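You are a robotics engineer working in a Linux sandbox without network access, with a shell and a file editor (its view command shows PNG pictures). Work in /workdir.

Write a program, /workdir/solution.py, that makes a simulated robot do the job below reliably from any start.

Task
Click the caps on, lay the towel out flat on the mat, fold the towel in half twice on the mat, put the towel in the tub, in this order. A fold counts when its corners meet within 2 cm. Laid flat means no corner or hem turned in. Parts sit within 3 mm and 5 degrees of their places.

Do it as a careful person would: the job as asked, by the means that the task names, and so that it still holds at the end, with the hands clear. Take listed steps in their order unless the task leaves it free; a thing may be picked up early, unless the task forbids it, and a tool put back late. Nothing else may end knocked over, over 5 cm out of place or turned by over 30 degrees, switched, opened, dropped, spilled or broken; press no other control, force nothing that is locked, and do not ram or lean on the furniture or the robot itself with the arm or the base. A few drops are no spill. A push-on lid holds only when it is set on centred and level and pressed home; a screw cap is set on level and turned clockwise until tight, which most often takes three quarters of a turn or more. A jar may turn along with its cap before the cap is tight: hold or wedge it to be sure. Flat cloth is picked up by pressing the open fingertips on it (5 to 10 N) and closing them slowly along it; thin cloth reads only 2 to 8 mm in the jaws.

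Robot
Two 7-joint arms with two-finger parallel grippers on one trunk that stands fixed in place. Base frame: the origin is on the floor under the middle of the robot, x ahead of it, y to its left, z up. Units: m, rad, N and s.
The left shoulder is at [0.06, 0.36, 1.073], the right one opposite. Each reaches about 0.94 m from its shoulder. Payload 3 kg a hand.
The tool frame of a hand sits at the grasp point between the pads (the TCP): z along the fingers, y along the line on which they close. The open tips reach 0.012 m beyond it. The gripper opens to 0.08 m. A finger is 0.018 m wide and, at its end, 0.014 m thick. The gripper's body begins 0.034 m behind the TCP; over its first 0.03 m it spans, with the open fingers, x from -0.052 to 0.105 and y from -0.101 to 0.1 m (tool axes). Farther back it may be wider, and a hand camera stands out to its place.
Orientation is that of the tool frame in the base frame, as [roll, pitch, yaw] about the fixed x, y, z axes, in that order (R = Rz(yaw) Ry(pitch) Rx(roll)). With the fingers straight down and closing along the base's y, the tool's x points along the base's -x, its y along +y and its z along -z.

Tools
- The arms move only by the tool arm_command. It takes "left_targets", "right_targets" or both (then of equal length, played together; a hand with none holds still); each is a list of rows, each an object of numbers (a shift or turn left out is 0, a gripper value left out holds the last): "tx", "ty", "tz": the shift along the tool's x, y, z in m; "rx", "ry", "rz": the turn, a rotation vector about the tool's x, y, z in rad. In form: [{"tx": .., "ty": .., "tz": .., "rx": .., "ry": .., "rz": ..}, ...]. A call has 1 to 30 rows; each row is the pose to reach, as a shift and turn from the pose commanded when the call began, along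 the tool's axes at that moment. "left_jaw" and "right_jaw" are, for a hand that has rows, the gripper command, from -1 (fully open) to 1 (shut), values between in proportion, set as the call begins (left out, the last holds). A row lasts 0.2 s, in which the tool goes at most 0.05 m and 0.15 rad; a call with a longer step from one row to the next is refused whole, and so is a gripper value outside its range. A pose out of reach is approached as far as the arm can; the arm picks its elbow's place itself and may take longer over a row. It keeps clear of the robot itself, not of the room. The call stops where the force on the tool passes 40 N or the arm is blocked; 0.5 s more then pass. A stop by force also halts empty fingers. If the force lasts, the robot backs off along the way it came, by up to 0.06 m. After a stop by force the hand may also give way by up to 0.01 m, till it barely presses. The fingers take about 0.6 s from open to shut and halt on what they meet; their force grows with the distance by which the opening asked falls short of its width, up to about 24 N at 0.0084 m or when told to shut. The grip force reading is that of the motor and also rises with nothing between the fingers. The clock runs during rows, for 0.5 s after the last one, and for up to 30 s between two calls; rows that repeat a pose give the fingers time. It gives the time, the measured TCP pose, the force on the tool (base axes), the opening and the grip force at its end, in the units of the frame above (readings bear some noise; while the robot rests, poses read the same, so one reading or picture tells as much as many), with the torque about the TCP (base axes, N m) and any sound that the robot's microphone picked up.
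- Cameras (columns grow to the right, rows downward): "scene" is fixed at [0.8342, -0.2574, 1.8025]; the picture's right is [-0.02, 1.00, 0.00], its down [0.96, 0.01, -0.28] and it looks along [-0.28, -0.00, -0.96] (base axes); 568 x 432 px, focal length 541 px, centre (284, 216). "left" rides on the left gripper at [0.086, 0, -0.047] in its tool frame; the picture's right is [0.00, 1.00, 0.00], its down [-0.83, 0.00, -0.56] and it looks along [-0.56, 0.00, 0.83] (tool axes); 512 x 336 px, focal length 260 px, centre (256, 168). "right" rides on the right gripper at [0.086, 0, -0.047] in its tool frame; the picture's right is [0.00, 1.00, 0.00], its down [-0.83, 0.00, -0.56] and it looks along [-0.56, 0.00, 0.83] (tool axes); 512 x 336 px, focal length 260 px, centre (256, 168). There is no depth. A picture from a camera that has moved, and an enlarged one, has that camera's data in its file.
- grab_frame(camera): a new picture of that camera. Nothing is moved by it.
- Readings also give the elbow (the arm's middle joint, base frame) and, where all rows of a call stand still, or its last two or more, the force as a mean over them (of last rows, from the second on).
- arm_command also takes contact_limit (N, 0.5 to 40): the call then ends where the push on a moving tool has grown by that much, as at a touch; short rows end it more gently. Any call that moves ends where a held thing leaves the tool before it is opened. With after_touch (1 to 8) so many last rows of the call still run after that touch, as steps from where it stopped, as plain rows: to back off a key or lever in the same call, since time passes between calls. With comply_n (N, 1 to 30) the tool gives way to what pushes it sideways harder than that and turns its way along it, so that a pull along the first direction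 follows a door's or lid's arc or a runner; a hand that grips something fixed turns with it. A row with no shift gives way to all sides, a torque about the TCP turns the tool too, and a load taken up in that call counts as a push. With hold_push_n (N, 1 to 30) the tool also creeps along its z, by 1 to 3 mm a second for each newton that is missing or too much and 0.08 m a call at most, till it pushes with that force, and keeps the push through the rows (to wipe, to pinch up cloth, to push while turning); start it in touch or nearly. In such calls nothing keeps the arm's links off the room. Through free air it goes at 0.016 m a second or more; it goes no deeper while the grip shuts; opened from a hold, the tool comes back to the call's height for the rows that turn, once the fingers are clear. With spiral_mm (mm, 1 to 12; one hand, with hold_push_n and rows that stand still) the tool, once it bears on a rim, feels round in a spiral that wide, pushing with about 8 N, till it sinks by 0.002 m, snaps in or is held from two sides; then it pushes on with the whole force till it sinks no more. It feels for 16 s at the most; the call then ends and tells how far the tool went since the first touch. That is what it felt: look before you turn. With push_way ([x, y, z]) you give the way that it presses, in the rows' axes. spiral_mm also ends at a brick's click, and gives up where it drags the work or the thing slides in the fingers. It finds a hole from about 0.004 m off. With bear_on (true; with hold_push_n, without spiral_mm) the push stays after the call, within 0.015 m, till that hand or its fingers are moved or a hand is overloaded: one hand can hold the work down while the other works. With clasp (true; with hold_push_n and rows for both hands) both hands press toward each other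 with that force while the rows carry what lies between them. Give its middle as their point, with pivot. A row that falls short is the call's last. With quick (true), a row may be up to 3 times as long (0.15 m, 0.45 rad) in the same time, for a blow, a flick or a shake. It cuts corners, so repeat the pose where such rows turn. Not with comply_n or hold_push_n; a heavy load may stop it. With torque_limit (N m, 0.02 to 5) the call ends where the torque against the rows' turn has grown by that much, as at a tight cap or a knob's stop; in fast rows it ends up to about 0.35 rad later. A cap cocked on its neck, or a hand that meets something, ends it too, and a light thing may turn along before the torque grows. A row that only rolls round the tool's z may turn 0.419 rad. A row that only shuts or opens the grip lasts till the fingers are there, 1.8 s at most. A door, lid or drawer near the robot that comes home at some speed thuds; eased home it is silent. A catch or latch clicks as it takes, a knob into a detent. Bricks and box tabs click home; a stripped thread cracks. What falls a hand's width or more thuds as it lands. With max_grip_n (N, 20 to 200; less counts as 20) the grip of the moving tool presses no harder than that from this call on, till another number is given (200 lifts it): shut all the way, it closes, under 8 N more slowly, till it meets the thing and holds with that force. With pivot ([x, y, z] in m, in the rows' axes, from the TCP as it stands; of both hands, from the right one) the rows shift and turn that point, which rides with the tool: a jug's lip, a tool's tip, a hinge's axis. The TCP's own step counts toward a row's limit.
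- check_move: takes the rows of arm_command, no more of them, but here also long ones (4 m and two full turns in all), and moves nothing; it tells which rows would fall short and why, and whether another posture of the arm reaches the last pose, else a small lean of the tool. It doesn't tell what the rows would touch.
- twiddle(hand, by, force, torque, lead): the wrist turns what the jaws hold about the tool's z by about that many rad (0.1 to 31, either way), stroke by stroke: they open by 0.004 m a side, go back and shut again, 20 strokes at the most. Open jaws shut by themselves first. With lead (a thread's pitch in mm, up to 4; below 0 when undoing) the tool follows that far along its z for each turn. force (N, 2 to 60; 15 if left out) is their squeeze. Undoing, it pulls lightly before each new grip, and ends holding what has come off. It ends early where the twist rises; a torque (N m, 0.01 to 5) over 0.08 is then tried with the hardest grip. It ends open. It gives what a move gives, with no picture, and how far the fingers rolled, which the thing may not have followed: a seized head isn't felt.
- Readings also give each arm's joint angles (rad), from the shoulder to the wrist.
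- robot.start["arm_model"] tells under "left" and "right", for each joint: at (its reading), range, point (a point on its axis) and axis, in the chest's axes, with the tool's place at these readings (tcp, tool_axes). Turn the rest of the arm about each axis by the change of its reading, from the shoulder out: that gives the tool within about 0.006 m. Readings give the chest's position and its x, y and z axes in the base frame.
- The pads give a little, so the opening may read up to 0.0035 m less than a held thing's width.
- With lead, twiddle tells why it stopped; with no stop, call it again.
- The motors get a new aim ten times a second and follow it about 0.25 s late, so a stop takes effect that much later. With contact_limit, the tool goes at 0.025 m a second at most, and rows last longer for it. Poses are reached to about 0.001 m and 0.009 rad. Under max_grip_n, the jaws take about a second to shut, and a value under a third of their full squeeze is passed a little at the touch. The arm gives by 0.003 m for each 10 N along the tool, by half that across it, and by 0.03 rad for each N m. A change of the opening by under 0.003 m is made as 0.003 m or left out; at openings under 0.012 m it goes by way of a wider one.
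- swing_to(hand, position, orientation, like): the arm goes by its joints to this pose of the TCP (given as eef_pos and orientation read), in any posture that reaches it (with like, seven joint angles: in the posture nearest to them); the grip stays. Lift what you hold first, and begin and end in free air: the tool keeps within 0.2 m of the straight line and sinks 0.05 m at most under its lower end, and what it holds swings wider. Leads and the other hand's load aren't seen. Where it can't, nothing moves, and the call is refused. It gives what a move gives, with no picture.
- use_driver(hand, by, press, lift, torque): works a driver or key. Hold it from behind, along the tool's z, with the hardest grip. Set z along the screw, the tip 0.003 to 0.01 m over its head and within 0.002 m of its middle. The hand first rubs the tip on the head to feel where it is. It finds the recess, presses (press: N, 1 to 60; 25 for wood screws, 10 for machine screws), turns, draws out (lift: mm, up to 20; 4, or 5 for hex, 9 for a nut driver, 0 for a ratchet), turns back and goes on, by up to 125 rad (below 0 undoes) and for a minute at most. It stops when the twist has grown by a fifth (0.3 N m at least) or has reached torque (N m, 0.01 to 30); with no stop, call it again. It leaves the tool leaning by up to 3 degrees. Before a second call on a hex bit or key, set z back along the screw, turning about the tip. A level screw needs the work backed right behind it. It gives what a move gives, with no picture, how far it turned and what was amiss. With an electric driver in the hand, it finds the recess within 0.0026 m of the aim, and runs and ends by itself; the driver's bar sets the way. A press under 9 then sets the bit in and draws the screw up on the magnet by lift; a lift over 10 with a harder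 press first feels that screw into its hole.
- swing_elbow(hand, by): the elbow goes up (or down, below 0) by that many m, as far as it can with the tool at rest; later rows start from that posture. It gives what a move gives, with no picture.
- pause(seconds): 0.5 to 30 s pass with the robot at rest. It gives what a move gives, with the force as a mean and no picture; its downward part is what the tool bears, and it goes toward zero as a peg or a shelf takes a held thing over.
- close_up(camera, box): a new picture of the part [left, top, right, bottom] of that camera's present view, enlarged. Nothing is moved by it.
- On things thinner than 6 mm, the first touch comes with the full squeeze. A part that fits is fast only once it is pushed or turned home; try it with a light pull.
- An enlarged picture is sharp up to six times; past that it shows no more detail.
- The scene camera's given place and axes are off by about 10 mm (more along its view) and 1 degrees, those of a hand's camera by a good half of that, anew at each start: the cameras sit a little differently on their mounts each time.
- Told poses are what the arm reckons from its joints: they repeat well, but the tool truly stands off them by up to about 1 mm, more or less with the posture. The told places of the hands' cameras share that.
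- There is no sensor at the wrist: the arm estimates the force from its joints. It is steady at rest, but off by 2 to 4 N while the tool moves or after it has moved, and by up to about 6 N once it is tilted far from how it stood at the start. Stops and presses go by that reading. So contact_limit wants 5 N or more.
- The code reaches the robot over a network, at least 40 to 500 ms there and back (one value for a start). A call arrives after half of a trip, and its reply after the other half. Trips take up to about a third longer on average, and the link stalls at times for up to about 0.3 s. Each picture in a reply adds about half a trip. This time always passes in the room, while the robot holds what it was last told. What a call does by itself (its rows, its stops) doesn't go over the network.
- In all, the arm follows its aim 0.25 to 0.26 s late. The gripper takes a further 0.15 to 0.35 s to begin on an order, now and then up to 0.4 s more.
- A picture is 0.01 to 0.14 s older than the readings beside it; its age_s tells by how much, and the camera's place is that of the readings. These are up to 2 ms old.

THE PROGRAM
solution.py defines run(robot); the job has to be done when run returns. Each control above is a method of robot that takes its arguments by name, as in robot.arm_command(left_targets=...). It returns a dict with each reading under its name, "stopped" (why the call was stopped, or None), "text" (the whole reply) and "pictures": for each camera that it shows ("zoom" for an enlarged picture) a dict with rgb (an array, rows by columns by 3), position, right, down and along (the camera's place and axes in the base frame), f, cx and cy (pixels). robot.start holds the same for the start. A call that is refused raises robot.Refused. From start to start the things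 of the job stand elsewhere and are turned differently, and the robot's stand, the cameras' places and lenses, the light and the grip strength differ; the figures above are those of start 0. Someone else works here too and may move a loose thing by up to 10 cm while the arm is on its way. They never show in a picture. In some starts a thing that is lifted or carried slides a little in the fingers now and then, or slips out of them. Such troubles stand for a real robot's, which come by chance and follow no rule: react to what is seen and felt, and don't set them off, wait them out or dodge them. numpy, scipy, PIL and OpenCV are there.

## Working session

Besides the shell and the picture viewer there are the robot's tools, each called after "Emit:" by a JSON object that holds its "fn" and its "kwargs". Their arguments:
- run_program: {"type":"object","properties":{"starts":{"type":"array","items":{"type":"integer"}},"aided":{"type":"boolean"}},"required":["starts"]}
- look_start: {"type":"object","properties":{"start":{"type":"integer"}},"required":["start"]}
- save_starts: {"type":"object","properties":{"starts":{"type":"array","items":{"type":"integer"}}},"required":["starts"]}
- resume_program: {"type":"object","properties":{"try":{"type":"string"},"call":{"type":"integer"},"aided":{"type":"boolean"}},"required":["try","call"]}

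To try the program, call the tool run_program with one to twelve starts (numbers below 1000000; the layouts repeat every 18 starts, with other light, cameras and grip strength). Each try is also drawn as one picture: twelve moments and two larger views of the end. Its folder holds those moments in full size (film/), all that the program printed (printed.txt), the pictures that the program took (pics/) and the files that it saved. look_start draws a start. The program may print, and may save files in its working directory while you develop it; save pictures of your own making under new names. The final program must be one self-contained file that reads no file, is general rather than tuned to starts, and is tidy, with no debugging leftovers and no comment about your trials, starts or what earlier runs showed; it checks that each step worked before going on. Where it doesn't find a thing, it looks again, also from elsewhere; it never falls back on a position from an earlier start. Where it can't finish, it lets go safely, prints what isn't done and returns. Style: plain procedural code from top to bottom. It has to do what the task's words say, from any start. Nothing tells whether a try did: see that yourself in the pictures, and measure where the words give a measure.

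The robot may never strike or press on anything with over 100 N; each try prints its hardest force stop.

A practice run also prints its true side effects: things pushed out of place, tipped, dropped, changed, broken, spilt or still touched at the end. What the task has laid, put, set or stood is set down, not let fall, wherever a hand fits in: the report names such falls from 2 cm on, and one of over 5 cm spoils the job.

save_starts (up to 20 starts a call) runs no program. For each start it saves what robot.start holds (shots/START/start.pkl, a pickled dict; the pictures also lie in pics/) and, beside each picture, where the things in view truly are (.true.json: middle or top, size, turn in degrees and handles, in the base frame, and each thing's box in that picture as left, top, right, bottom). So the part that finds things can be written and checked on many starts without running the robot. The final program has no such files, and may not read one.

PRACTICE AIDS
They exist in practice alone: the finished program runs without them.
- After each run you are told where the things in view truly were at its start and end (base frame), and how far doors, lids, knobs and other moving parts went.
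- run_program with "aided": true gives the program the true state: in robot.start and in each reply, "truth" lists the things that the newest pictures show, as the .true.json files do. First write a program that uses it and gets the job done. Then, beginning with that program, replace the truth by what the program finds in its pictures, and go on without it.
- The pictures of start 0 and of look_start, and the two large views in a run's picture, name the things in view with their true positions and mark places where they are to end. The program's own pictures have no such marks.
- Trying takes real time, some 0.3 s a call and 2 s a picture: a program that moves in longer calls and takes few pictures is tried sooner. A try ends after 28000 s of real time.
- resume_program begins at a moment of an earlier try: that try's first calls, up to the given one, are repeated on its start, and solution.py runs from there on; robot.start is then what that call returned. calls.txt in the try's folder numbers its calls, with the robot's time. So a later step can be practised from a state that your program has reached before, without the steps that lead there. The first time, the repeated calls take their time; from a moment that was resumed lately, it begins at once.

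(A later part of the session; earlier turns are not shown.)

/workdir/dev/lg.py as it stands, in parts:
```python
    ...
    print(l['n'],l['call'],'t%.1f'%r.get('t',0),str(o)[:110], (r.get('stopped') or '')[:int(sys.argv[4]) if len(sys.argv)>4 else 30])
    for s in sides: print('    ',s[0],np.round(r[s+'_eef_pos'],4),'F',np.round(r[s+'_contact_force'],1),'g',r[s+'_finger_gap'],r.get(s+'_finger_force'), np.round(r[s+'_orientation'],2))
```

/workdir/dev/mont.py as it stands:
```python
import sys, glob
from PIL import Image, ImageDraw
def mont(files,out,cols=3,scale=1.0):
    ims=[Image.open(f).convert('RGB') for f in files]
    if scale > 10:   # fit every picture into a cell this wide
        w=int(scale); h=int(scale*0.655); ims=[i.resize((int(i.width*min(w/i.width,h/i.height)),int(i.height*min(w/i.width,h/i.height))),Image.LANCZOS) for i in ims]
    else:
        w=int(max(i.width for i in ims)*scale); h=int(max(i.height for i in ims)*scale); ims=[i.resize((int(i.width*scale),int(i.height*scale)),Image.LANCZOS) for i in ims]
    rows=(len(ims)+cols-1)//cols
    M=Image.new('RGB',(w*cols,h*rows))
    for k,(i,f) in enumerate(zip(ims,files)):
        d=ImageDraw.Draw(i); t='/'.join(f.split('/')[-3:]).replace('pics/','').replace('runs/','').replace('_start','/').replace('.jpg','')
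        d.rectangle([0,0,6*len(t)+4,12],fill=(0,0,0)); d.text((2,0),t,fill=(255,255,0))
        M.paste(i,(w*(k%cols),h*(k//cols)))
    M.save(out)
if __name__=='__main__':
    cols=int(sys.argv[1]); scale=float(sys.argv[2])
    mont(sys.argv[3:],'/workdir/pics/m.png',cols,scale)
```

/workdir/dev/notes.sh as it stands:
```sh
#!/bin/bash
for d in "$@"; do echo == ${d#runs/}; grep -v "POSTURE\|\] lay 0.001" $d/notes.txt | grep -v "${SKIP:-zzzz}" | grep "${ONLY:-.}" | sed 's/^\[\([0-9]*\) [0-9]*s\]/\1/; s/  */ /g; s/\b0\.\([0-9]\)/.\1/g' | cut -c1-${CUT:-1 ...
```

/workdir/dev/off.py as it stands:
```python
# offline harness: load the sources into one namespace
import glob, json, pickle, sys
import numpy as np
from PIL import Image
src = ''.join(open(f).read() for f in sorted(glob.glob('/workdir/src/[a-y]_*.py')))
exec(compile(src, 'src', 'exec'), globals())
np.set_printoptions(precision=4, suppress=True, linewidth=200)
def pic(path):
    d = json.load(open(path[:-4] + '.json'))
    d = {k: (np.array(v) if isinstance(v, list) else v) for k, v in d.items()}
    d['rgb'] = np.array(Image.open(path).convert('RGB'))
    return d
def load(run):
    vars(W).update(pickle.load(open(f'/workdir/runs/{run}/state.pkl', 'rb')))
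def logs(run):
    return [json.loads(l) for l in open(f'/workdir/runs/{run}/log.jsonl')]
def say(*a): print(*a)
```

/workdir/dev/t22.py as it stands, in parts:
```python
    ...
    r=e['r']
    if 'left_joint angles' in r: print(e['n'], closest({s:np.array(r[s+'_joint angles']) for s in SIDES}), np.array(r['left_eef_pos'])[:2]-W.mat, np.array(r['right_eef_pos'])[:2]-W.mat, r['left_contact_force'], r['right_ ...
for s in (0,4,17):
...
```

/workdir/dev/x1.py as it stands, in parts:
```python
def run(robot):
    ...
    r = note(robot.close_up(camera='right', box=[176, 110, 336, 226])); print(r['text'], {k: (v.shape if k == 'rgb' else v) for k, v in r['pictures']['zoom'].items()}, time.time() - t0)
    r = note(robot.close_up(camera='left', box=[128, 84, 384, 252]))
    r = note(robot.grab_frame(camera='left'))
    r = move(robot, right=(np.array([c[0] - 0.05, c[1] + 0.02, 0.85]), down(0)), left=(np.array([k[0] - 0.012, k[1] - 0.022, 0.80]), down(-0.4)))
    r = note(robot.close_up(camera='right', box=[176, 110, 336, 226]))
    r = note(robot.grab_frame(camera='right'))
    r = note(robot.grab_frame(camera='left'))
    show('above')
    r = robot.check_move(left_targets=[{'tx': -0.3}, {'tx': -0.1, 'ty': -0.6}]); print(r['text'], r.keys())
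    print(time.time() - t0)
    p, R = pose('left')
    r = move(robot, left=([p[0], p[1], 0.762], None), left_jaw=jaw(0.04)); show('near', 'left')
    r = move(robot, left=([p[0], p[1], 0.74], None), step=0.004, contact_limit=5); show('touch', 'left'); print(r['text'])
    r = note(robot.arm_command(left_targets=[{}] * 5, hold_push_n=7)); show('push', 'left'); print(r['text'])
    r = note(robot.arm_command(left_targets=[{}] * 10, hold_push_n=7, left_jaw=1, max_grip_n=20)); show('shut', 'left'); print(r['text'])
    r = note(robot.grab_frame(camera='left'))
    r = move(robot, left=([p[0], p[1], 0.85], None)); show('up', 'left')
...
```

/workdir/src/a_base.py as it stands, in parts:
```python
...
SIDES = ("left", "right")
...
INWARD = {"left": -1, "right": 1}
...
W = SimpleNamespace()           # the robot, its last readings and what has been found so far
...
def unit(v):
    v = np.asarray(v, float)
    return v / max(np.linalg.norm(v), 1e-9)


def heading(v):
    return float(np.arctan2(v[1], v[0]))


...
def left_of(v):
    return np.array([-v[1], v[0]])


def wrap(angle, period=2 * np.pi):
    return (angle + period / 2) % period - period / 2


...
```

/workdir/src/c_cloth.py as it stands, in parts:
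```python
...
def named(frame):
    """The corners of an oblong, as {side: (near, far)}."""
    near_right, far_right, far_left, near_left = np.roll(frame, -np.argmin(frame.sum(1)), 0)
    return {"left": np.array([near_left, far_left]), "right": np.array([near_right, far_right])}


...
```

```bash
cd /workdir && for s in 1 2 4 5 6 12 13 14; do echo "== $s $(grep '\] v ' runs/064_start$s/notes.txt | cut -d] -f2)"; sed -n '/true FLAT/,$p' runs/064_start$s/notes.txt | grep -v "POSTURE\|room \|fold plan\|\] tub\|smooth\|hung\|down \|hems MAX\|true shaken" | sed '/FAILED\|TUB MAX/q' | sed 's/^\[\([0-9]*\) [0-9]*s\]/\1/; s/  */ /g; s/\b0\.\([0-9]\)/.\1/g' | cut -c1-110; done
```

```text
== 1  v 5 0.009 0.007 (0.04,0.08,0.001,3)
104 true FLAT (-154,-142,2) (141,-146,2) (140,150,2) (-154,152,2) open 1.0
113 ridge 1.5 l z3.8 F4.2 gap2.3 
113 ridge 1.5 r z3.2 F8.6 gap2.5 
115 laid MAX297 -152,-148,3 -150,-147,2 -148,147,2 -153,149,2
117 tipped MAX297 -152,-148,3 -150,-147,2 -148,147,2 -153,149,2
136 STRIP .1506 .2965 .9499
136 FOLD1 MAX297 -145,-148,3 -150,-147,2 -148,147,2 -146,149,2
140 hems -.002 .00675 .0001204
149 ridge 1.5 l z5.1 F5.8 gap4.1 
149 ridge 1.5 r z5.4 F4.6 gap3.2 
151 laid MAX13 -130,-34,5 -132,-33,4 -139,-29,3 -136,-22,2
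153 tipped MAX16 -121,-24,7 -122,-26,5 -137,-28,4 -136,-22,2
157 tight way .002407
170 FOLD2 (.1521,.1642,.9028)
170 FOLD2 MAX16 -124,-20,7 -121,-25,5 -137,-28,4 -136,-22,2
171 NO ROOM -.01355
182 ODD row 2 (left hand): the force on the tool passed its limit at 42 
183 scooped l z7.6 F6.6 gap10.8 
183 scooped r z7.9 F5.6 gap2.0 
184 scooped MAX33 -105,-11,16 -105,-14,13 -129,-21,2 -135,-15,2
186 over MAX234 -50,254,211 -50,251,207 -22,244,5 -49,445,76
187 in MAX207 -145,255,33 -145,253,30 -29,247,5 -47,435,15
196 TUB (.165,.201,.7872)
196 TUB MAX213 -165,259,13 -159,257,12 -30,247,5 -45,435,11
== 2  v 6 0.004 0.013 (0.034,0.1,0.001,3)
140 true FLAT (-152,-119,2) (139,-119,2) (135,175,8) (-156,174,10) open 1.0
149 ridge 1.5 l z3.3 F3.4 gap2.5 
149 ridge 1.5 r z2.7 F6.2 gap2.5 
151 laid MAX303 -150,-110,11 -146,-125,9 -163,171,10 -135,178,9
153 tipped MAX302 -150,-110,10 -145,-125,9 -163,171,10 -135,177,10
169 STRIP .162 .303 .9035
169 FOLD1 MAX303 -148,-110,11 -145,-124,10 -164,171,10 -132,179,11
173 hems .00325 .009 .004275
182 ridge 1.5 l z5.4 F4.2 gap3.8 
182 ridge 1.5 r z4.5 F7.3 gap0.0 
186 ridge 3.0 r z5.2 F10.1 gap2.1 
188 laid MAX72 -126,-14,14 -127,-28,19 -196,-9,6 -167,9,2
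190 tipped MAX77 -121,-9,14 -122,-23,19 -197,-8,6 -167,10,2
194 tight way .004176
207 FOLD2 (.1671,.1965,.7555)
207 FOLD2 MAX72 -127,1,11 -126,-15,16 -197,-7,6 -167,10,2
207 FAILED
== 4  v 4 0.004 0.007 (0.028,0.12,0.001,3)
385 true FLAT (122,-158,15) (-161,-147,15) (-150,143,12) (128,131,21) open .98
394 ODD row 1 (right hand): the force on the tool passed its limit at 40 
395 ridge 1.5 l z3.2 F0.4 gap2.7 
395 ridge 1.5 r z3.3 F3.0 gap0.0 
398 ODD row 3 (right hand): the force on the tool passed its limit at 40 
399 ridge 3.0 r z3.4 F4.7 gap2.3 
401 laid MAX307 -135,-141,2 -142,-154,27 -168,137,14 -130,152,2
403 tipped MAX307 -135,-141,2 -143,-154,26 -169,137,14 -130,152,2
419 STRIP .163 .308 .8785
419 FOLD1 MAX307 -135,-141,2 -139,-154,28 -166,136,15 -130,152,2
419 FAILED
== 5  v 0 0.004 0.007 (0.034,0.1,0.001,3)
215 true FLAT (138,-132,4) (-159,-143,2) (-166,152,5) (123,165,6) open .99
224 ridge 1.5 l z3.5 F2.8 gap2.5 
224 ridge 1.5 r z2.6 F6.6 gap2.5 
226 laid MAX295 -149,-147,2 -151,-146,3 -150,148,5 -148,132,2
228 tipped MAX295 -150,-147,2 -151,-146,3 -150,148,5 -148,132,2
244 STRIP .1516 .2963 .9372
244 FOLD1 MAX294 -150,-147,2 -145,-147,4 -148,147,4 -148,132,2
248 hems -.00325 0 0
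254 hems -.0035 .01075 0
263 ridge 1.5 l z5.1 F3.3 gap4.2 
263 ridge 1.5 r z4.6 F3.6 gap3.4 
265 laid MAX18 -147,-36,3 -145,-34,5 -145,-18,2 -143,-32,2
267 tipped MAX18 -146,-36,3 -147,-31,6 -145,-18,2 -143,-32,2
271 tight way -.004676
284 FOLD2 (.1529,.1553,.9289)
284 FOLD2 MAX18 -146,-36,3 -148,-28,6 -145,-18,2 -143,-32,2
285 NO ROOM -.005501
297 scooped l z6.4 F0.8 gap2.8 
297 scooped r z6.2 F21.4 gap3.1 
298 scooped MAX38 -116,-27,17 -119,-21,32 -142,-17,2 -117,-24,13
300 over MAX230 -50,249,212 -51,254,228 -73,414,64 -51,252,209
301 in MAX171 -146,248,34 -146,254,51 -73,401,5 -146,251,31
310 TUB (.1514,.1743,.9066)
310 TUB MAX181 -166,247,7 -175,258,11 -72,401,5 -165,245,6
== 6  v 7 0.009 0.013 (0.028,0.12,0.001,3)
107 true FLAT (-155,-152,2) (140,-152,3) (140,145,2) (-154,144,2) open .99
116 ridge 1.5 l z3.9 F5.6 gap2.2 
116 ridge 1.5 r z3.2 F4.9 gap11.8 
118 laid MAX297 -153,-149,2 -129,-139,2 -151,138,2 -151,148,4
120 tipped MAX295 -144,-151,3 -129,-139,2 -151,138,2 -151,144,4
136 STRIP .1517 .2984 .9507
136 FOLD1 MAX297 -138,-152,4 -129,-139,2 -151,138,2 -142,145,3
137 REFUSED it found no way there; nothing moved
138 ODD ['left hand out of reach, approached as far as the arm can: row 13 (row 13: the arm would 
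139 ODD ['left hand out of reach, approached as far as the arm can: row 3 (row 3: the arm is stret
140 hems -.00025 0 .005402
141 ODD ['left hand out of reach, approached as far as the arm can: row 1 (row 1: the arm is stret
142 ODD ['left hand out of reach, approached as far as the arm can: row 2 (row 2: the arm is stret
143 ODD ['left hand out of reach, approached as far as the arm can: row 2 (row 2: the arm is stret
144 ODD ['left hand out of reach, approached as far as the arm can: row 5 (row 5: the arm is stret
145 ODD ['left hand out of reach, approached as far as the arm can: row 1 (row 1: the arm is stret
146 hems -.00025 0 .005402
147 ODD ['left hand out of reach, approached as far as the arm can: row 1 (row 1: the arm is stret
148 ODD ['left hand out of reach, approached as far as the arm can: row 1 (row 1: the arm is stret
149 ODD ['left hand out of reach, approached as far as the arm can: row 2 (row 2: the arm is stret
150 ODD ['left hand out of reach, approached as far as the arm can: row 3 (row 3: the arm is stret
151 ODD ['left hand out of reach, approached as far as the arm can: row 1 (row 1: the arm is stret
152 hems .00025 0 .005402
153 ODD ['left hand out of reach, approached as far as the arm can: row 1 (row 1: the arm is stret
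154 ODD ['left hand out of reach, approached as far as the arm can: row 1 (row 1: the arm is stret
155 ODD ['left hand out of reach, approached as far as the arm can: row 2 (row 2: the arm is stret
157 ODD ['left hand out of reach, approached as far as the arm can: row 1 (row 1: the arm is stret
158 hems .0005 0 .005402
159 REFUSED it found no way there; nothing moved
167 ridge 1.5 l z7.7 F8.5 gap2.2 
167 ridge 1.5 r z4.8 F6.0 gap3.0 
168 ODD ['left hand out of reach, approached as far as the arm can: row 5 (row 5: the arm would me
169 ODD row 8 (left hand): the arm was blocked (arm near the other arm); 
169 CARRY FAILED stopped in row 8 (left hand): the arm was blocked (arm near the other arm); the commanded pos
== 12  v 3 0.009 0.013 (0.034,0.1,0.001,3)
103 true FLAT (-153,-128,2) (142,-128,3) (134,166,2) (-160,166,4) open .99
112 ridge 1.5 l z3.5 F3.6 gap2.5 
112 ridge 1.5 r z3.5 F6.1 gap11.9 
114 laid MAX297 -148,-131,2 -123,-123,2 -146,159,2 -151,166,2
116 tipped MAX296 -146,-132,2 -123,-123,2 -147,159,2 -150,164,2
132 STRIP .1517 .3006 .9302
132 FOLD1 MAX296 -139,-133,4 -123,-123,2 -147,159,2 -140,163,2
136 hems -.003 0 0
142 hems -.00325 .008 0
151 ridge 1.5 l z5.4 F4.8 gap3.2 
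151 ridge 1.5 r z5.1 F5.2 gap2.2 
153 laid MAX19 -150,-31,6 -137,-20,4 -136,-29,2 -137,-17,2
155 tipped MAX15 -147,-26,4 -134,-17,5 -133,-27,2 -137,-17,2
159 tight way .003039
172 FOLD2 (.1549,.1558,.9129)
172 FOLD2 MAX19 -150,-17,4 -133,-12,5 -132,-24,2 -137,-17,2
173 NO ROOM -.01537
184 ODD row 2 (left hand): the force on the tool passed its limit at 42 
185 scooped l z7.7 F3.4 gap0.0 
185 scooped r z7.1 F5.4 gap3.2 
186 scooped MAX23 -117,-16,6 -118,-2,4 -127,-22,2 -137,-16,2
188 FAILED
== 13  v 10 0.004 0.013 (0.028,0.12,0.001,3)
344 true FLAT (134,-116,5) (112,169,10) (-169,167,14) (-161,-121,2) open 1.0
353 ridge 1.5 l z3.4 F2.9 gap2.4 
353 ridge 1.5 r z2.9 F3.6 gap2.4 
355 laid MAX293 -136,-144,2 -123,133,2 -167,148,13 -167,-144,2
357 tipped MAX293 -136,-145,2 -123,133,2 -167,147,14 -167,-144,2
373 STRIP .1638 .2973 .9647
373 FOLD1 MAX292 -134,-145,2 -123,133,2 -164,146,14 -165,-145,2
377 hems -.0025 0 .012
383 hems .016 0 .012
389 hems .025 0 .012
395 hems .02675 .00525 .012
404 ridge 1.5 l z6.0 F7.1 gap11.2 
404 ridge 1.5 r z5.6 F5.1 gap3.5 
406 laid MAX112 -63,-73,2 -22,-10,2 -131,-14,2 -134,-18,3
408 tipped MAX116 -57,-67,2 -22,-9,2 -135,-12,2 -138,-7,5
412 tight way -.004579
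425 FOLD2 (.186,.188,.7563)
425 FOLD2 MAX116 -50,-62,2 -20,-10,2 -136,-7,9 -136,-2,10
426 NO ROOM -.01508
429 tight way -.01174
430 ODD ght hand): the arm was blocked (forearm on something outside); t 
431 ODD row 2 (right hand): the arm was blocked (forearm on something ou 
437 ODD row 2 (left hand): the force on the tool passed its limit at 48 
438 scooped l z7.0 F10.2 gap0.0 
438 scooped r z4.9 F0.3 gap0.0 
439 scooped MAX116 -51,-61,2 -20,-10,2 -136,-12,2 -136,4,2
441 FAILED
== 14  v 2 0.004 0.013 (0.04,0.08,0.001,3)
122 true FLAT (-138,-147,8) (157,-131,4) (135,164,2) (-158,142,2) open .99
131 ridge 1.5 l z3.8 F5.7 gap2.5 
131 ridge 1.5 r z3.0 F5.6 gap12.0 
133 laid MAX303 -158,-146,7 -139,-152,2 -148,143,3 -154,151,2
135 tipped MAX301 -147,-149,9 -135,-154,2 -148,143,2 -153,147,2
154 STRIP .1539 .3002 .9586
154 FOLD1 MAX300 -145,-150,9 -135,-154,2 -148,143,2 -152,146,3
158 hems 0 0 .005803
164 hems .002 .01075 .005803
173 ridge 1.5 l z5.6 F7.5 gap3.6 
173 ridge 1.5 r z4.8 F5.7 gap3.2 
175 laid MAX29 -152,-33,8 -149,-30,2 -166,-7,3 -156,-10,2
177 tipped MAX30 -154,-27,10 -148,-32,2 -166,-7,3 -156,-10,2
181 tight way .00295
194 FOLD2 (.157,.164,.8872)
194 FOLD2 MAX27 -158,-14,13 -149,-28,2 -166,-7,3 -156,-10,2
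195 NO ROOM -.01091
205 ODD row 2 (left hand): the force on the tool passed its limit at 43 
207 scooped l z7.0 F3.2 gap2.5 
207 scooped r z5.5 F3.3 gap2.4 
208 scooped MAX29 -129,-12,15 -130,-18,12 -156,-8,3 -154,-9,2
210 over MAX188 -53,260,215 -53,254,211 -59,243,27 -52,359,64
211 in MAX136 -146,260,34 -146,253,31 -55,243,27 -86,373,7
220 TUB (.1463,.2139,.8247)
220 TUB MAX137 -160,258,19 -157,259,7 -55,243,26 -86,373,7
```

```bash
cd /workdir && cat > dev/t25.py <<'E'
exec(open('/workdir/dev/off.py').read())
import re
for run in sys.argv[1:]:
    load(run); L=logs(run); N=open(f'/workdir/runs/{run}/notes.txt').read()
    for m in re.finditer(r'true FLAT (.*) open[\s\S]*?\[(\d+) \d+s\] ridge', N):
        C=np.array([[float(x) for x in c.split(',')] for c in re.findall(r'\(([^)]*)\)',m[1])])[:,:2]; n=int(m[2]); E=named(C[np.argsort([heading(c-C.mean(0)) for c in C])])
        out=[]
        for side in SIDES:
            r=L[n]['r']; p=(np.array(r[side+'_eef_pos'][:2])-W.mat)*1000; a,b=E[side]; u=unit(b-a)
            q=(np.array(L[n-1]['r'][side+'_eef_pos'][:2])-W.mat)*1000
            A=Rotation.from_euler('xyz',L[n-1]['r'][side+'_orientation']).as_matrix()
            out.append('%s len %d along %.1f (before %.1f) in %.1f gap %.1f tilt %.3f lean %.2f F%s'%(side[0],np.linalg.norm(b-a),(p-(a+b)/2)@u,(q-(a+b)/2)@u,(p-a)@left_of(u)*INWARD[side],r[side+'_finger_gap']*1000,A[:2,2]@u,A[:2,2]@left_of(u),np.round(L[n-1]['r'][side+'_contact_force'])))
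        print(run,*out)
E
python3 dev/t25.py 064_start{1,2,4,5,6,12,13,14}; for s in 2 4 13 6; do ls runs/064_start$s/*flat.jpg | tail -1;  ls runs/064_start$s/*strip.jpg; done > /tmp/l; python3 dev/mont.py 4 500 $(cat /tmp/l)
```

```text
064_start1 l len 294 along 4.0 (before 2.8) in 24.1 gap 2.3 tilt 0.002 lean 0.10 F[-6.  3.  9.] r len 295 along 4.1 (before 3.8) in 21.4 gap 2.5 tilt 0.002 lean -0.00 F[-0. -2.  1.]
064_start2 l len 291 along -5.3 (before -4.6) in 22.0 gap 2.5 tilt -0.001 lean 0.10 F[-1.  0.  5.] r len 291 along -1.7 (before -2.7) in 23.2 gap 2.5 tilt 0.000 lean -0.00 F[-0. -1.  4.]
064_start4 l len 278 along 11.4 (before 11.7) in 15.7 gap 2.7 tilt 0.000 lean 0.09 F[-0. -1.  0.] r len 283 along 1.6 (before 1.0) in 21.7 gap 0.0 tilt -0.002 lean -0.00 F[-0. -1.  3.]
064_start5 l len 289 along -0.6 (before -1.0) in 26.3 gap 2.5 tilt 0.001 lean 0.09 F[ 1. -1.  4.] r len 297 along -0.6 (before -0.5) in 20.1 gap 2.5 tilt -0.002 lean 0.00 F[-1. -0.  5.]
064_start6 l len 294 along 0.2 (before -0.6) in 23.3 gap 2.2 tilt 0.002 lean 0.10 F[-2.  1.  6.] r len 295 along 6.0 (before 6.3) in 22.3 gap 11.8 tilt 0.002 lean -0.00 F[-1.  0.  2.]
064_start12 l len 294 along -1.1 (before -1.3) in 23.9 gap 2.5 tilt 0.003 lean 0.10 F[ 1. -0.  4.] r len 295 along 1.7 (before 1.5) in 21.3 gap 11.9 tilt 0.003 lean -0.10 F[0. 0. 3.]
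064_start13 l len 281 along 6.4 (before 5.9) in 17.0 gap 2.4 tilt -0.001 lean 0.10 F[-1. -0.  6.] r len 295 along 5.3 (before 4.2) in 17.0 gap 2.4 tilt -0.001 lean 0.00 F[-3. -2.  8.]
064_start14 l len 293 along 3.6 (before 4.7) in 23.5 gap 2.5 tilt 0.000 lean 0.10 F[-3.  1.  6.] r len 295 along 5.7 (before 5.6) in 18.7 gap 12.0 tilt 0.001 lean 0.00 F[-2. -1.  6.]
```

View /workdir/pics/m.png

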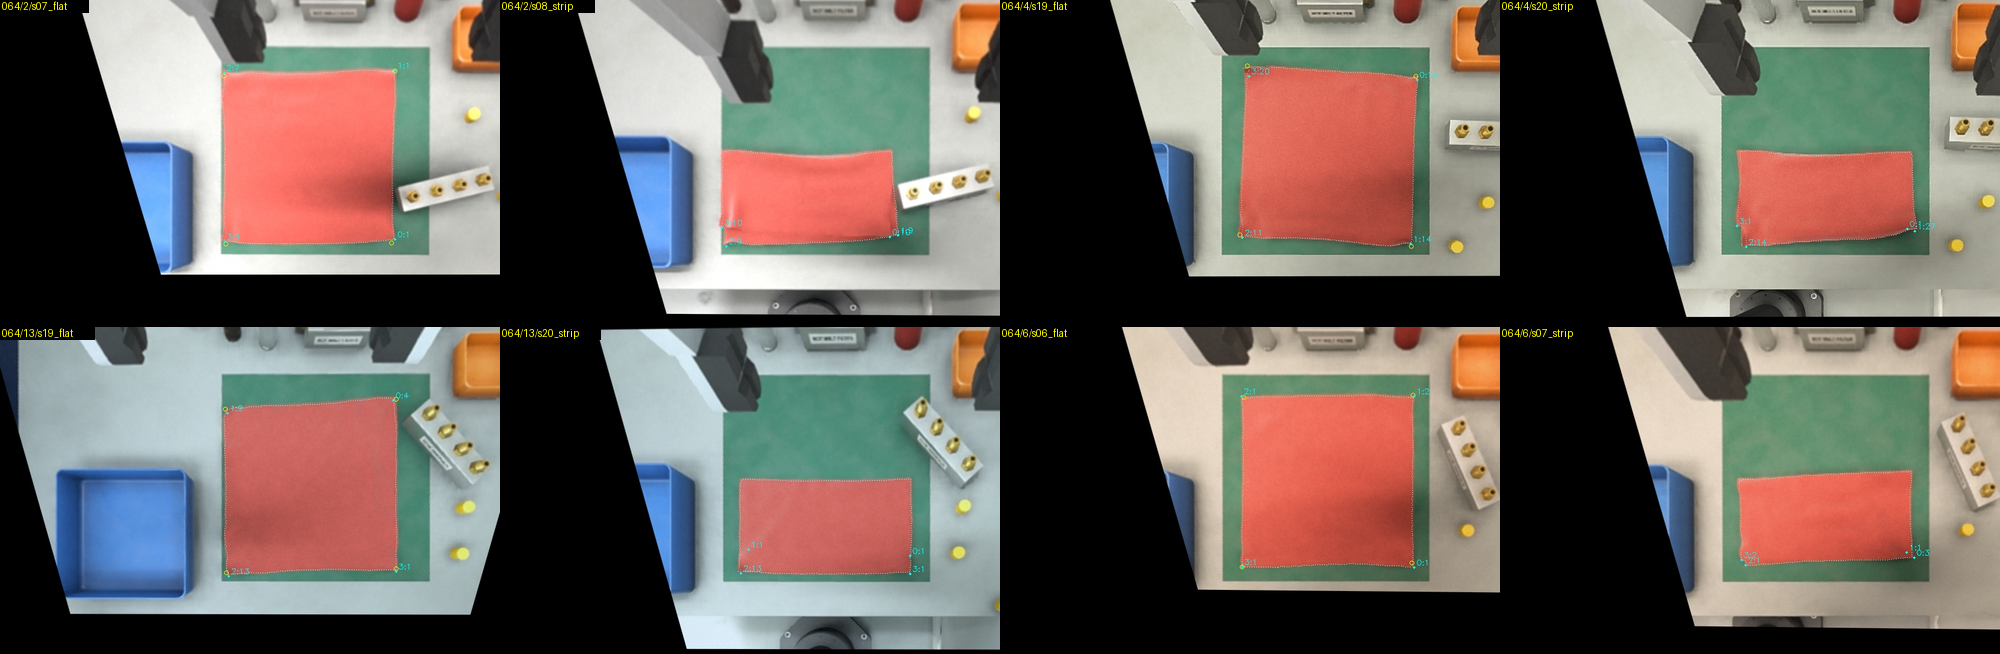

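```bash
cd /workdir && cat > dev/t26.py <<'E'
exec(open('/workdir/dev/off.py').read())
for run in sys.argv[2:]:
    load(run); L=logs(run); last=None
    for l in L:
        t=[t for t in l['r'].get('truth',[]) if t['name']==sys.argv[1] and 'centre' in t]
        if t:
            c=np.array(t[0]['centre'][:2])
            if last is not None and np.linalg.norm(c-last[1])>0.002: print(run,last[0],l['n'],l['call'],(c-last[1]).round(3),[((np.array(l['r'][s+'_eef_pos'])-[*W.mat,0.74])*1000).round() for s in SIDES if s+'_eef_pos' in l['r']])
            last=(l['n'],c)
E
python3 dev/t26.py tub 064_start{1,5,12,13,14}; grep -h "tight\|REFUSED" runs/064_start*/notes.txt | cut -c1-60 | tr '\n' ';'
python3 - <<'E'
import cv2,glob,numpy as np
rows=[]
for s,k in ((4,7),(10,5),(13,7)):
    fs=sorted(glob.glob(f'/workdir/runs/064_start{s}/*flat.jpg'))[:k]
    ims=[]
    for f in fs:
        im=cv2.imread(f); h,w=im.shape[:2]
        r,c=h-1-(300-150),w-1-(300+155)
        x=cv2.resize(im[r-55:r+35,c-35:c+55],None,fx=3,fy=3,interpolation=cv2.INTER_CUBIC); cv2.putText(x,f[-22:-9],(2,14),0,0.5,(0,255,255),1); ims.append(x)
    ims+=[ims[0]*0]*(7-len(ims)); rows.append(np.hstack(ims))
cv2.imwrite('/workdir/pics/m.png',np.vstack(rows))
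E
```

```text
064_start1 179 180 arm_command [0.003 0.004] [array([-130.,  109.,   20.]), array([-119.,   -5.,   18.])]
064_start1 180 181 arm_command [0.005 0.004] [array([-123.,  109.,   19.]), array([-111.,   -4.,   19.])]
064_start1 181 182 arm_command [0.001 0.006] [array([-118.,  110.,   20.]), array([-106.,   -4.,   20.])]
064_start5 293 294 arm_command [0.001 0.002] [array([-134.,  103.,   18.]), array([-129.,  -15.,   18.])]
064_start12 182 183 arm_command [0.006 0.005] [array([-127.,  110.,   20.]), array([-125.,   -6.,   19.])]
064_start12 183 184 arm_command [0.001 0.009] [array([-124.,  111.,   20.]), array([-119.,   -6.,   19.])]
064_start13 435 436 arm_command [0.004 0.004] [array([-125.,  112.,   19.]), array([-114.,  -50.,   17.])]
064_start13 436 437 arm_command [0.003 0.011] [array([-118.,  116.,   20.]), array([-108.,  -49.,   17.])]
064_start14 203 204 arm_command [0.002 0.003] [array([-128.,  109.,   21.]), array([-142.,  -10.,   18.])]
064_start14 204 205 arm_command [0.005 0.011] [array([-123.,  112.,   19.]), array([-138.,  -12.,   17.])]
[157 276s] tight way 0.002407;[159 312s] tight way 0.003039;[412 723s] tight way -0.004579;[429 751s] tight way -0.01174;[443 772s] tight way -0.02639;[181 363s] tight way 0.00295;[194 355s] tight way 0.004176;[271 460s] tight way -0.004676;[137 261s] REFUSED it found no way there; nothing moved;[159 292s] REFUSED it found no way there; nothing moved;[173 325s] tight way -0.01842;
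```

View /workdir/pics/m.png

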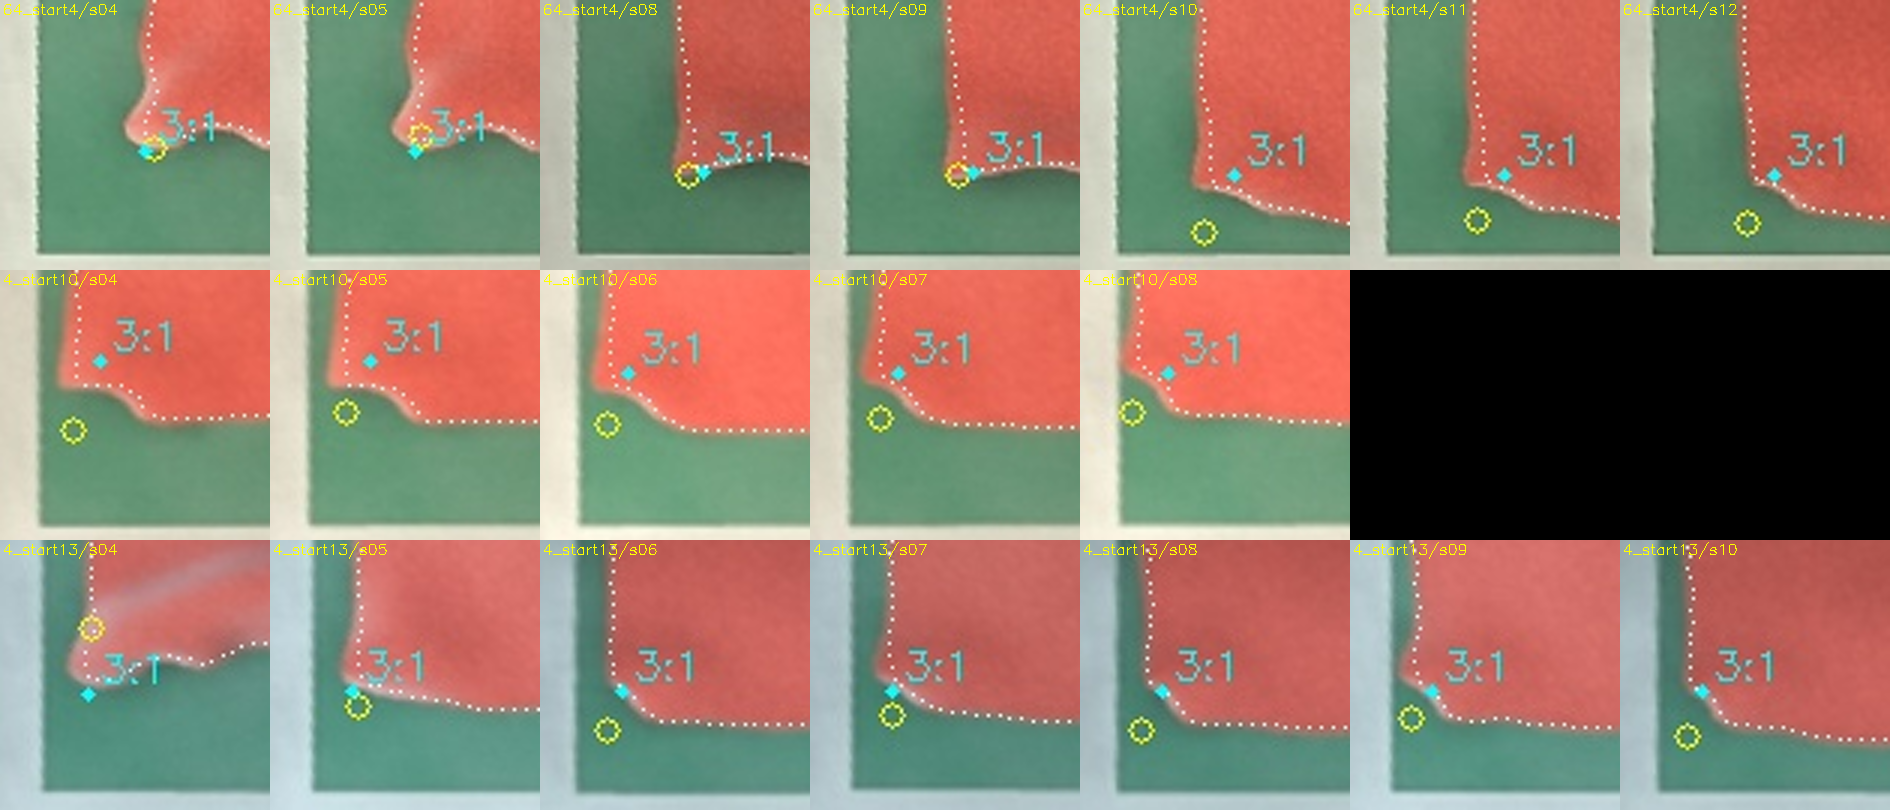

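```bash
cd /workdir && python3 dev/mont.py 7 280 $(ls runs/064_start17/s*.jpg | head -9) $(ls runs/064_start8/s*.jpg | head -10) $(ls runs/064_start11/s*.jpg | head -9) $(ls runs/064_start5/s*.jpg | head -6); for s in 17 8 11; do ONLY='pinch\|did\|CARRY\|hang\|pair\|ridge' CUT=75 bash dev/notes.sh runs/064_start$s | sed 's/pair (\([0-9,]*\)) (.*/pair \1/; s/ z[-0-9.]* F[-0-9.]*//; s/ lean[0-9.]*//; s/CARRY FAILED.*/SLIP/' | tr '\n' '|'; echo; done
```

```text
== 064_start17|16 pinch X [-0. 3.] 0 l gap2.5 |19 did one|22 pair 1,9|30 pinch R [2. 4.] 0 r gap3.2 |33 hang .296|37 did hem|49 pair (20,10) None|49 pair (6,19) None|49 pair 20,20|57 pinch X [-4. 1.] 0 l gap2.5 |66 pinch X [13. 6.] 0 r gap3.6 |69 hang .290|73 did hem|90 pinch X [-0. 0.] 0 l gap2.9 |93 did one|96 pair 4,1|103 ridge 1.5 r gap2.9 |104 hang .332|108 did aslant|112 pair 1,10|120 pinch X [-2. 3.] 0 r gap1.8 |123 hang .283|125 SLIP|129 did hem|146 pinch X [ 3. -2.] 0 r gap3.2 |151 did one|169 pinch R [ 2. -3.] 0 l gap2.5 |173 did one|176 pair 2,1|183 ridge 1.5 r gap0.7 |187 ridge 3.0 r gap11.5 |188 hang .315|192 did aslant|
== 064_start8|16 pinch X [-0. 3.] 0 l gap2.2 |19 did one|22 pair 4,1|29 ridge 1.5 r gap11.8 |30 hang .334|34 did aslant|38 pair 1,10|46 pinch X [ 1. -3.] 0 r gap0.0 |52 pinch X [0. 0.] 4 r gap0.0 |58 pinch X [0. 0.] 8 r gap32.2 STOP|63 hang .279|65 SLIP|69 did hem|86 pinch X [2. 0.] 0 l gap2.2 |89 did one|92 pair 19,1|100 pinch X [-11. 12.] 0 r gap3.4 |102 hang .350|108 did tips|121 did one|137 pinch X [ 0. -2.] 0 l gap3.1 |140 did one|143 pair (10,1) None|145 did one|160 pinch X [ 1. -2.] 0 l gap2.8 |163 did one|
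== 064_start11|16 pinch X [-1. 3.] 0 l gap2.4 |19 did one|22 pair 4,1|29 ridge 1.5 r gap8.6 |30 hang .326|34 did aslant|38 pair 1,10|46 pinch X [-1. 0.] 0 r gap2.0 |50 hang .276|52 SLIP|56 did hem|73 pinch X [ 2. -0.] 0 l gap2.0 |76 did one|79 pair 4,1|86 ridge 1.5 r gap2.8 |87 hang .329|91 did aslant|95 pair 1,10|103 pinch X [-2. 1.] 0 r gap2.0 |106 hang .289|110 did hem|119 pair (0,20) None|119 pair (17,10) None|119 pair 19,20|128 pinch X [ 7. -6.] 0 l gap8.6 |133 did hem|139 did hem|147 pair (0,10) None|147 pair (10,10) None|147 pair 20,10|155 pinch X [ 7. -7.] 0 l gap3.2 |163 pinch X [-1. -0.] 0 r gap2.2 |168 hang .244|172 did hem|
```

View /workdir/pics/m.png

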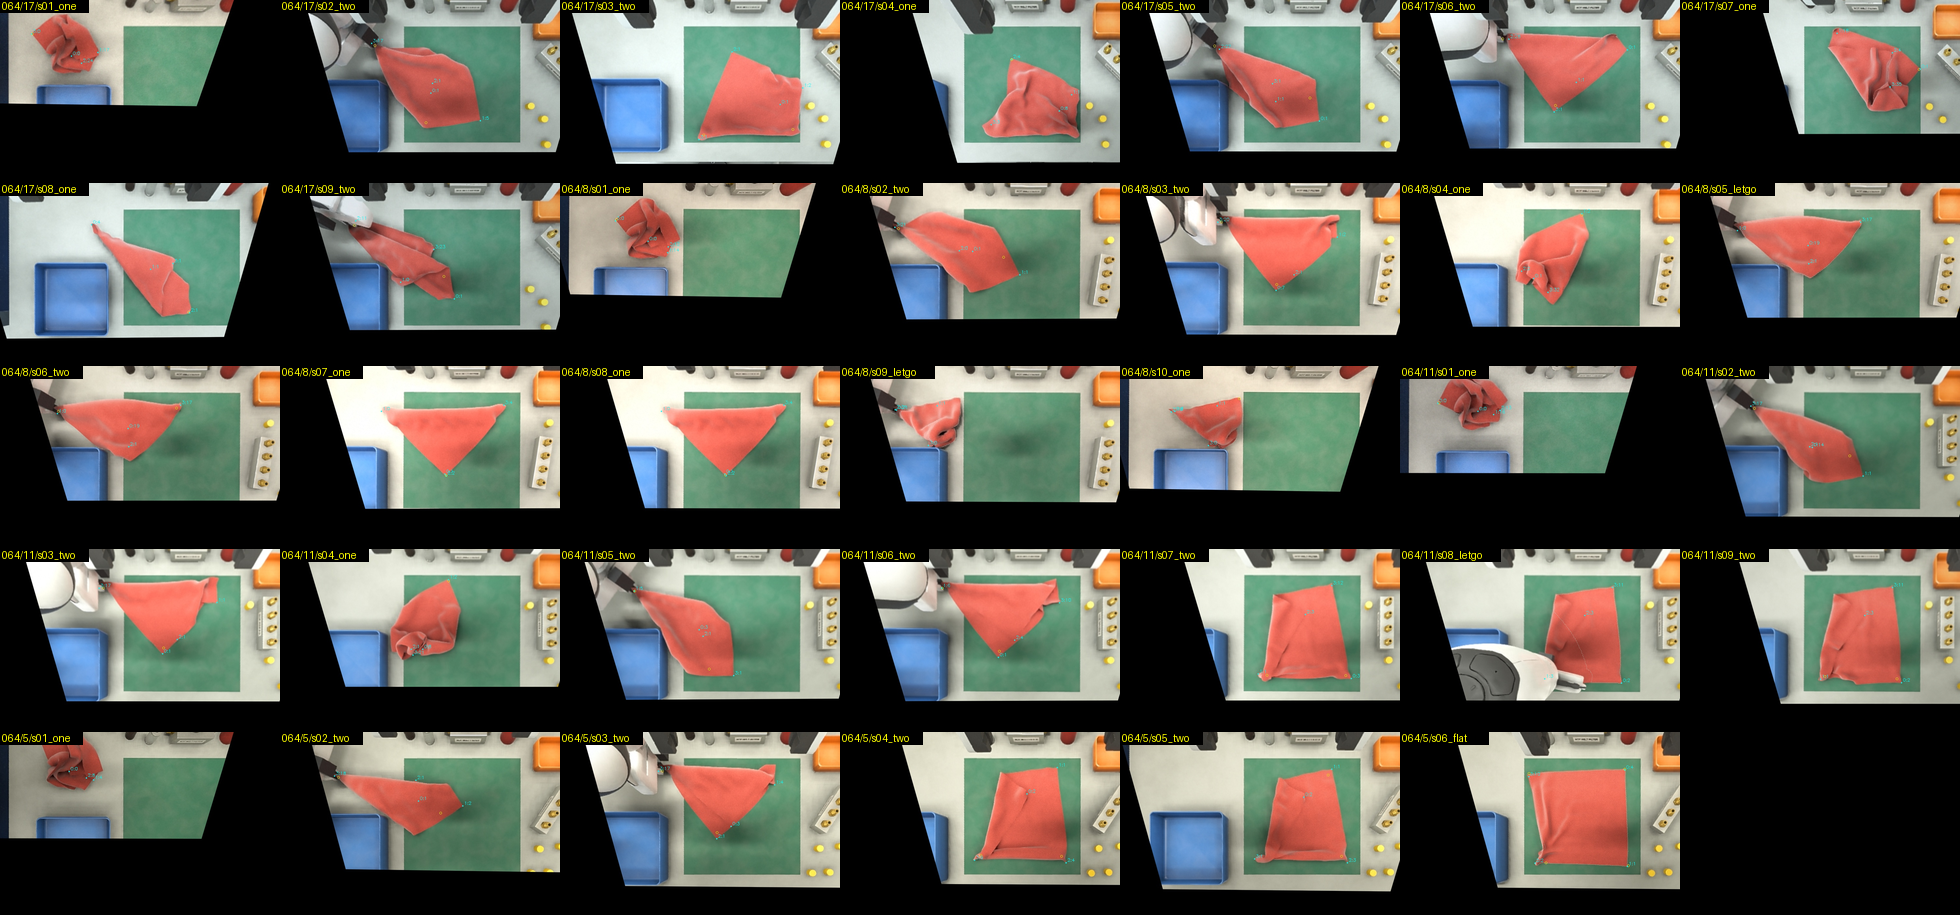

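```bash
cd /workdir && cat > dev/t27.py <<'E'
exec(open('/workdir/dev/off.py').read())
for a in sys.argv[1:]:
    run,n0,n1=a.split(':'); load(run); L=logs(run); print(run)
    for l in L[int(n0):int(n1)+1]:
        r=l['r']
        if 'left_eef_pos' not in r: continue
        print('  ',l['n'],len(l['kw'].get('left_targets',[])),'span %d'%(1000*np.linalg.norm(np.subtract(r['left_eef_pos'],r['right_eef_pos']))),'z%.2f'%r['left_eef_pos'][2],*['%s g%.1f F%s f%.0f y%.1f'%(s[0],r[s+'_finger_gap']*1000,np.round(r[s+'_contact_force']).astype(int),r[s+'_finger_force'],wrap(r[s+'_orientation'][2]+np.pi)) for s in SIDES],(r.get('stopped') or '')[11:60])
E
python3 dev/t27.py 064_start11:48:52 064_start8:61:65 064_start17:122:125 064_start1:48:52 064_start6:49:52 064_start10:51:54; grep -l "CARRY FAILED" runs/0[3-6]*/notes.txt | while read f; do echo $f $(grep -B1 "CARRY FAILED" $f | grep -v ODD | cut -c1-75 | tr '\n' ' '); done | cut -c1-200
```

```text
064_start11
   48 14 span 241 z1.07 l g2.4 F[ 1 -1  1] f20 y-1.6 r g2.0 F[ 1 -1  0] f20 y1.6 
   49 8 span 271 z1.07 l g2.4 F[ 0 -2  2] f20 y-1.6 r g2.0 F[1 1 0] f20 y1.6 row 6 (left hand): the force on the tool changed 
   50 4 span 277 z1.07 l g2.4 F[ 0 -6 -2] f20 y-1.6 r g2.0 F[0 2 0] f20 y1.6 row 4 (right hand): the force on the tool changed
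   51 16 span 266 z1.06 l g2.6 F[ -1 -14  -1] f20 y0.0 r g5.2 F[ 1 12  0] f19 y0.0 
   52 16 span 288 z1.01 l g2.4 F[-2  0  0] f20 y0.0 r g0.0 F[ 0  0 -1] f16 y-0.0 row 3 (right hand): the held thing left the tool;
064_start8
   61 15 span 229 z1.07 l g2.2 F[ 0  0 -1] f21 y-1.6 r g2.5 F[ 0  0 -1] f20 y1.6 
   62 9 span 269 z1.07 l g2.2 F[0 0 0] f22 y-1.6 r g2.5 F[1 0 0] f19 y1.6 row 7 (left hand): the force on the tool changed 
   63 4 span 281 z1.07 l g2.2 F[ 0 -2  0] f21 y-1.6 r g2.5 F[1 2 0] f19 y1.6 row 4 (left hand): the force on the tool changed 
   64 16 span 278 z1.06 l g2.2 F[-1 -5  1] f22 y0.0 r g2.2 F[1 3 0] f19 y0.0 
   65 16 span 283 z1.00 l g2.2 F[-1  0  0] f22 y-0.0 r g0.0 F[ 0 -1 -1] f4 y0.0 row 4 (right hand): the held thing left the tool;
064_start17
   122 15 span 240 z1.07 l g2.5 F[0 1 1] f20 y-1.6 r g1.8 F[-2  1  1] f19 y1.6 
   123 8 span 284 z1.07 l g2.5 F[ 0 -1  0] f19 y-1.6 r g1.8 F[-1  2  1] f19 y1.6 row 8 (left hand): the force on the tool changed 
   124 16 span 272 z1.06 l g4.3 F[  0 -11   0] f21 y0.0 r g2.2 F[-1 10  1] f19 y0.0 
   125 16 span 294 z0.97 l g0.0 F[0 0 1] f35 y-0.0 r g1.8 F[0 0 0] f19 y0.0 row 6 (left hand): the held thing left the tool; 
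064_start1
   48 14 span 238 z1.07 l g2.3 F[-3  1 -1] f20 y-1.6 r g2.5 F[ 2 -4 -1] f20 y1.6 
   49 8 span 267 z1.07 l g2.3 F[-2  0  1] f20 y-1.6 r g2.5 F[1 0 0] f20 y1.6 row 6 (right hand): the force on the tool changed
   50 5 span 273 z1.07 l g2.3 F[ 0 -3  0] f20 y-1.6 r g2.5 F[2 2 1] f20 y1.6 row 4 (left hand): the force on the tool changed 
   51 16 span 259 z1.06 l g2.3 F[ -1 -13   1] f19 y-0.0 r g3.8 F[ 1 11  1] f21 y0.0 
   52 16 span 278 z0.76 l g2.2 F[-1 -9  0] f19 y-0.8 r g2.9 F[4 4 0] f19 y0.8 
064_start6
   49 9 span 271 z1.07 l g2.2 F[ 0 -2  0] f20 y-1.6 r g2.6 F[0 1 0] f20 y1.6 row 7 (right hand): the force on the tool changed
   50 4 span 277 z1.07 l g2.2 F[ 2 -5  0] f21 y-1.6 r g2.6 F[1 3 0] f20 y1.6 row 3 (left hand): the force on the tool changed 
   51 16 span 264 z1.06 l g2.6 F[ -1 -16   0] f22 y0.1 r g4.8 F[ 0 14 -2] f22 y0.0 
   52 16 span 278 z0.77 l g2.2 F[ 2 -8 -2] f19 y-0.8 r g1.9 F[ 0  5 -1] f17 y0.8 
064_start10
   51 15 span 231 z1.07 l g1.8 F[1 1 0] f22 y-1.6 r g2.5 F[0 1 0] f23 y1.6 
   52 9 span 279 z1.07 l g1.8 F[ 0 -3 -1] f22 y-1.6 r g2.5 F[-1  3  1] f22 y1.6 row 9 (left hand): the force on the tool changed 
   53 17 span 267 z1.06 l g2.9 F[ -1 -11  -3] f22 y0.1 r g2.5 F[ 0 12  0] f23 y0.0 
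   54 16 span 280 z0.76 l g1.8 F[ 1 -4 -1] f18 y-0.8 r g2.5 F[1 5 1] f23 y0.8 
runs/044_start17/notes.txt [84 174s] CARRY FAILED stopped in row 16 (left hand): the force on the tool
runs/045_start17/notes.txt [125 253s] CARRY FAILED stopped in row 16 (left hand): the held thing left
runs/046_start13/notes.txt [83 136s] CARRY FAILED stopped in row 13 (right hand): the arm was blocked
runs/048_start5/notes.txt [142 252s] CARRY FAILED stopped in row 10 (right hand): the held thing left
runs/049_start11/notes.txt [176 305s] hang 0.298 [177 308s] CARRY FAILED None
runs/064_start11/notes.txt [52 91s] CARRY FAILED stopped in row 3 (right hand): the held thing left th
runs/064_start17/notes.txt [125 291s] CARRY FAILED stopped in row 6 (left hand): the held thing left t
runs/064_start6/notes.txt [169 317s] CARRY FAILED stopped in row 8 (left hand): the arm was blocked (
runs/064_start8/notes.txt [65 140s] CARRY FAILED stopped in row 4 (right hand): the held thing left t
```

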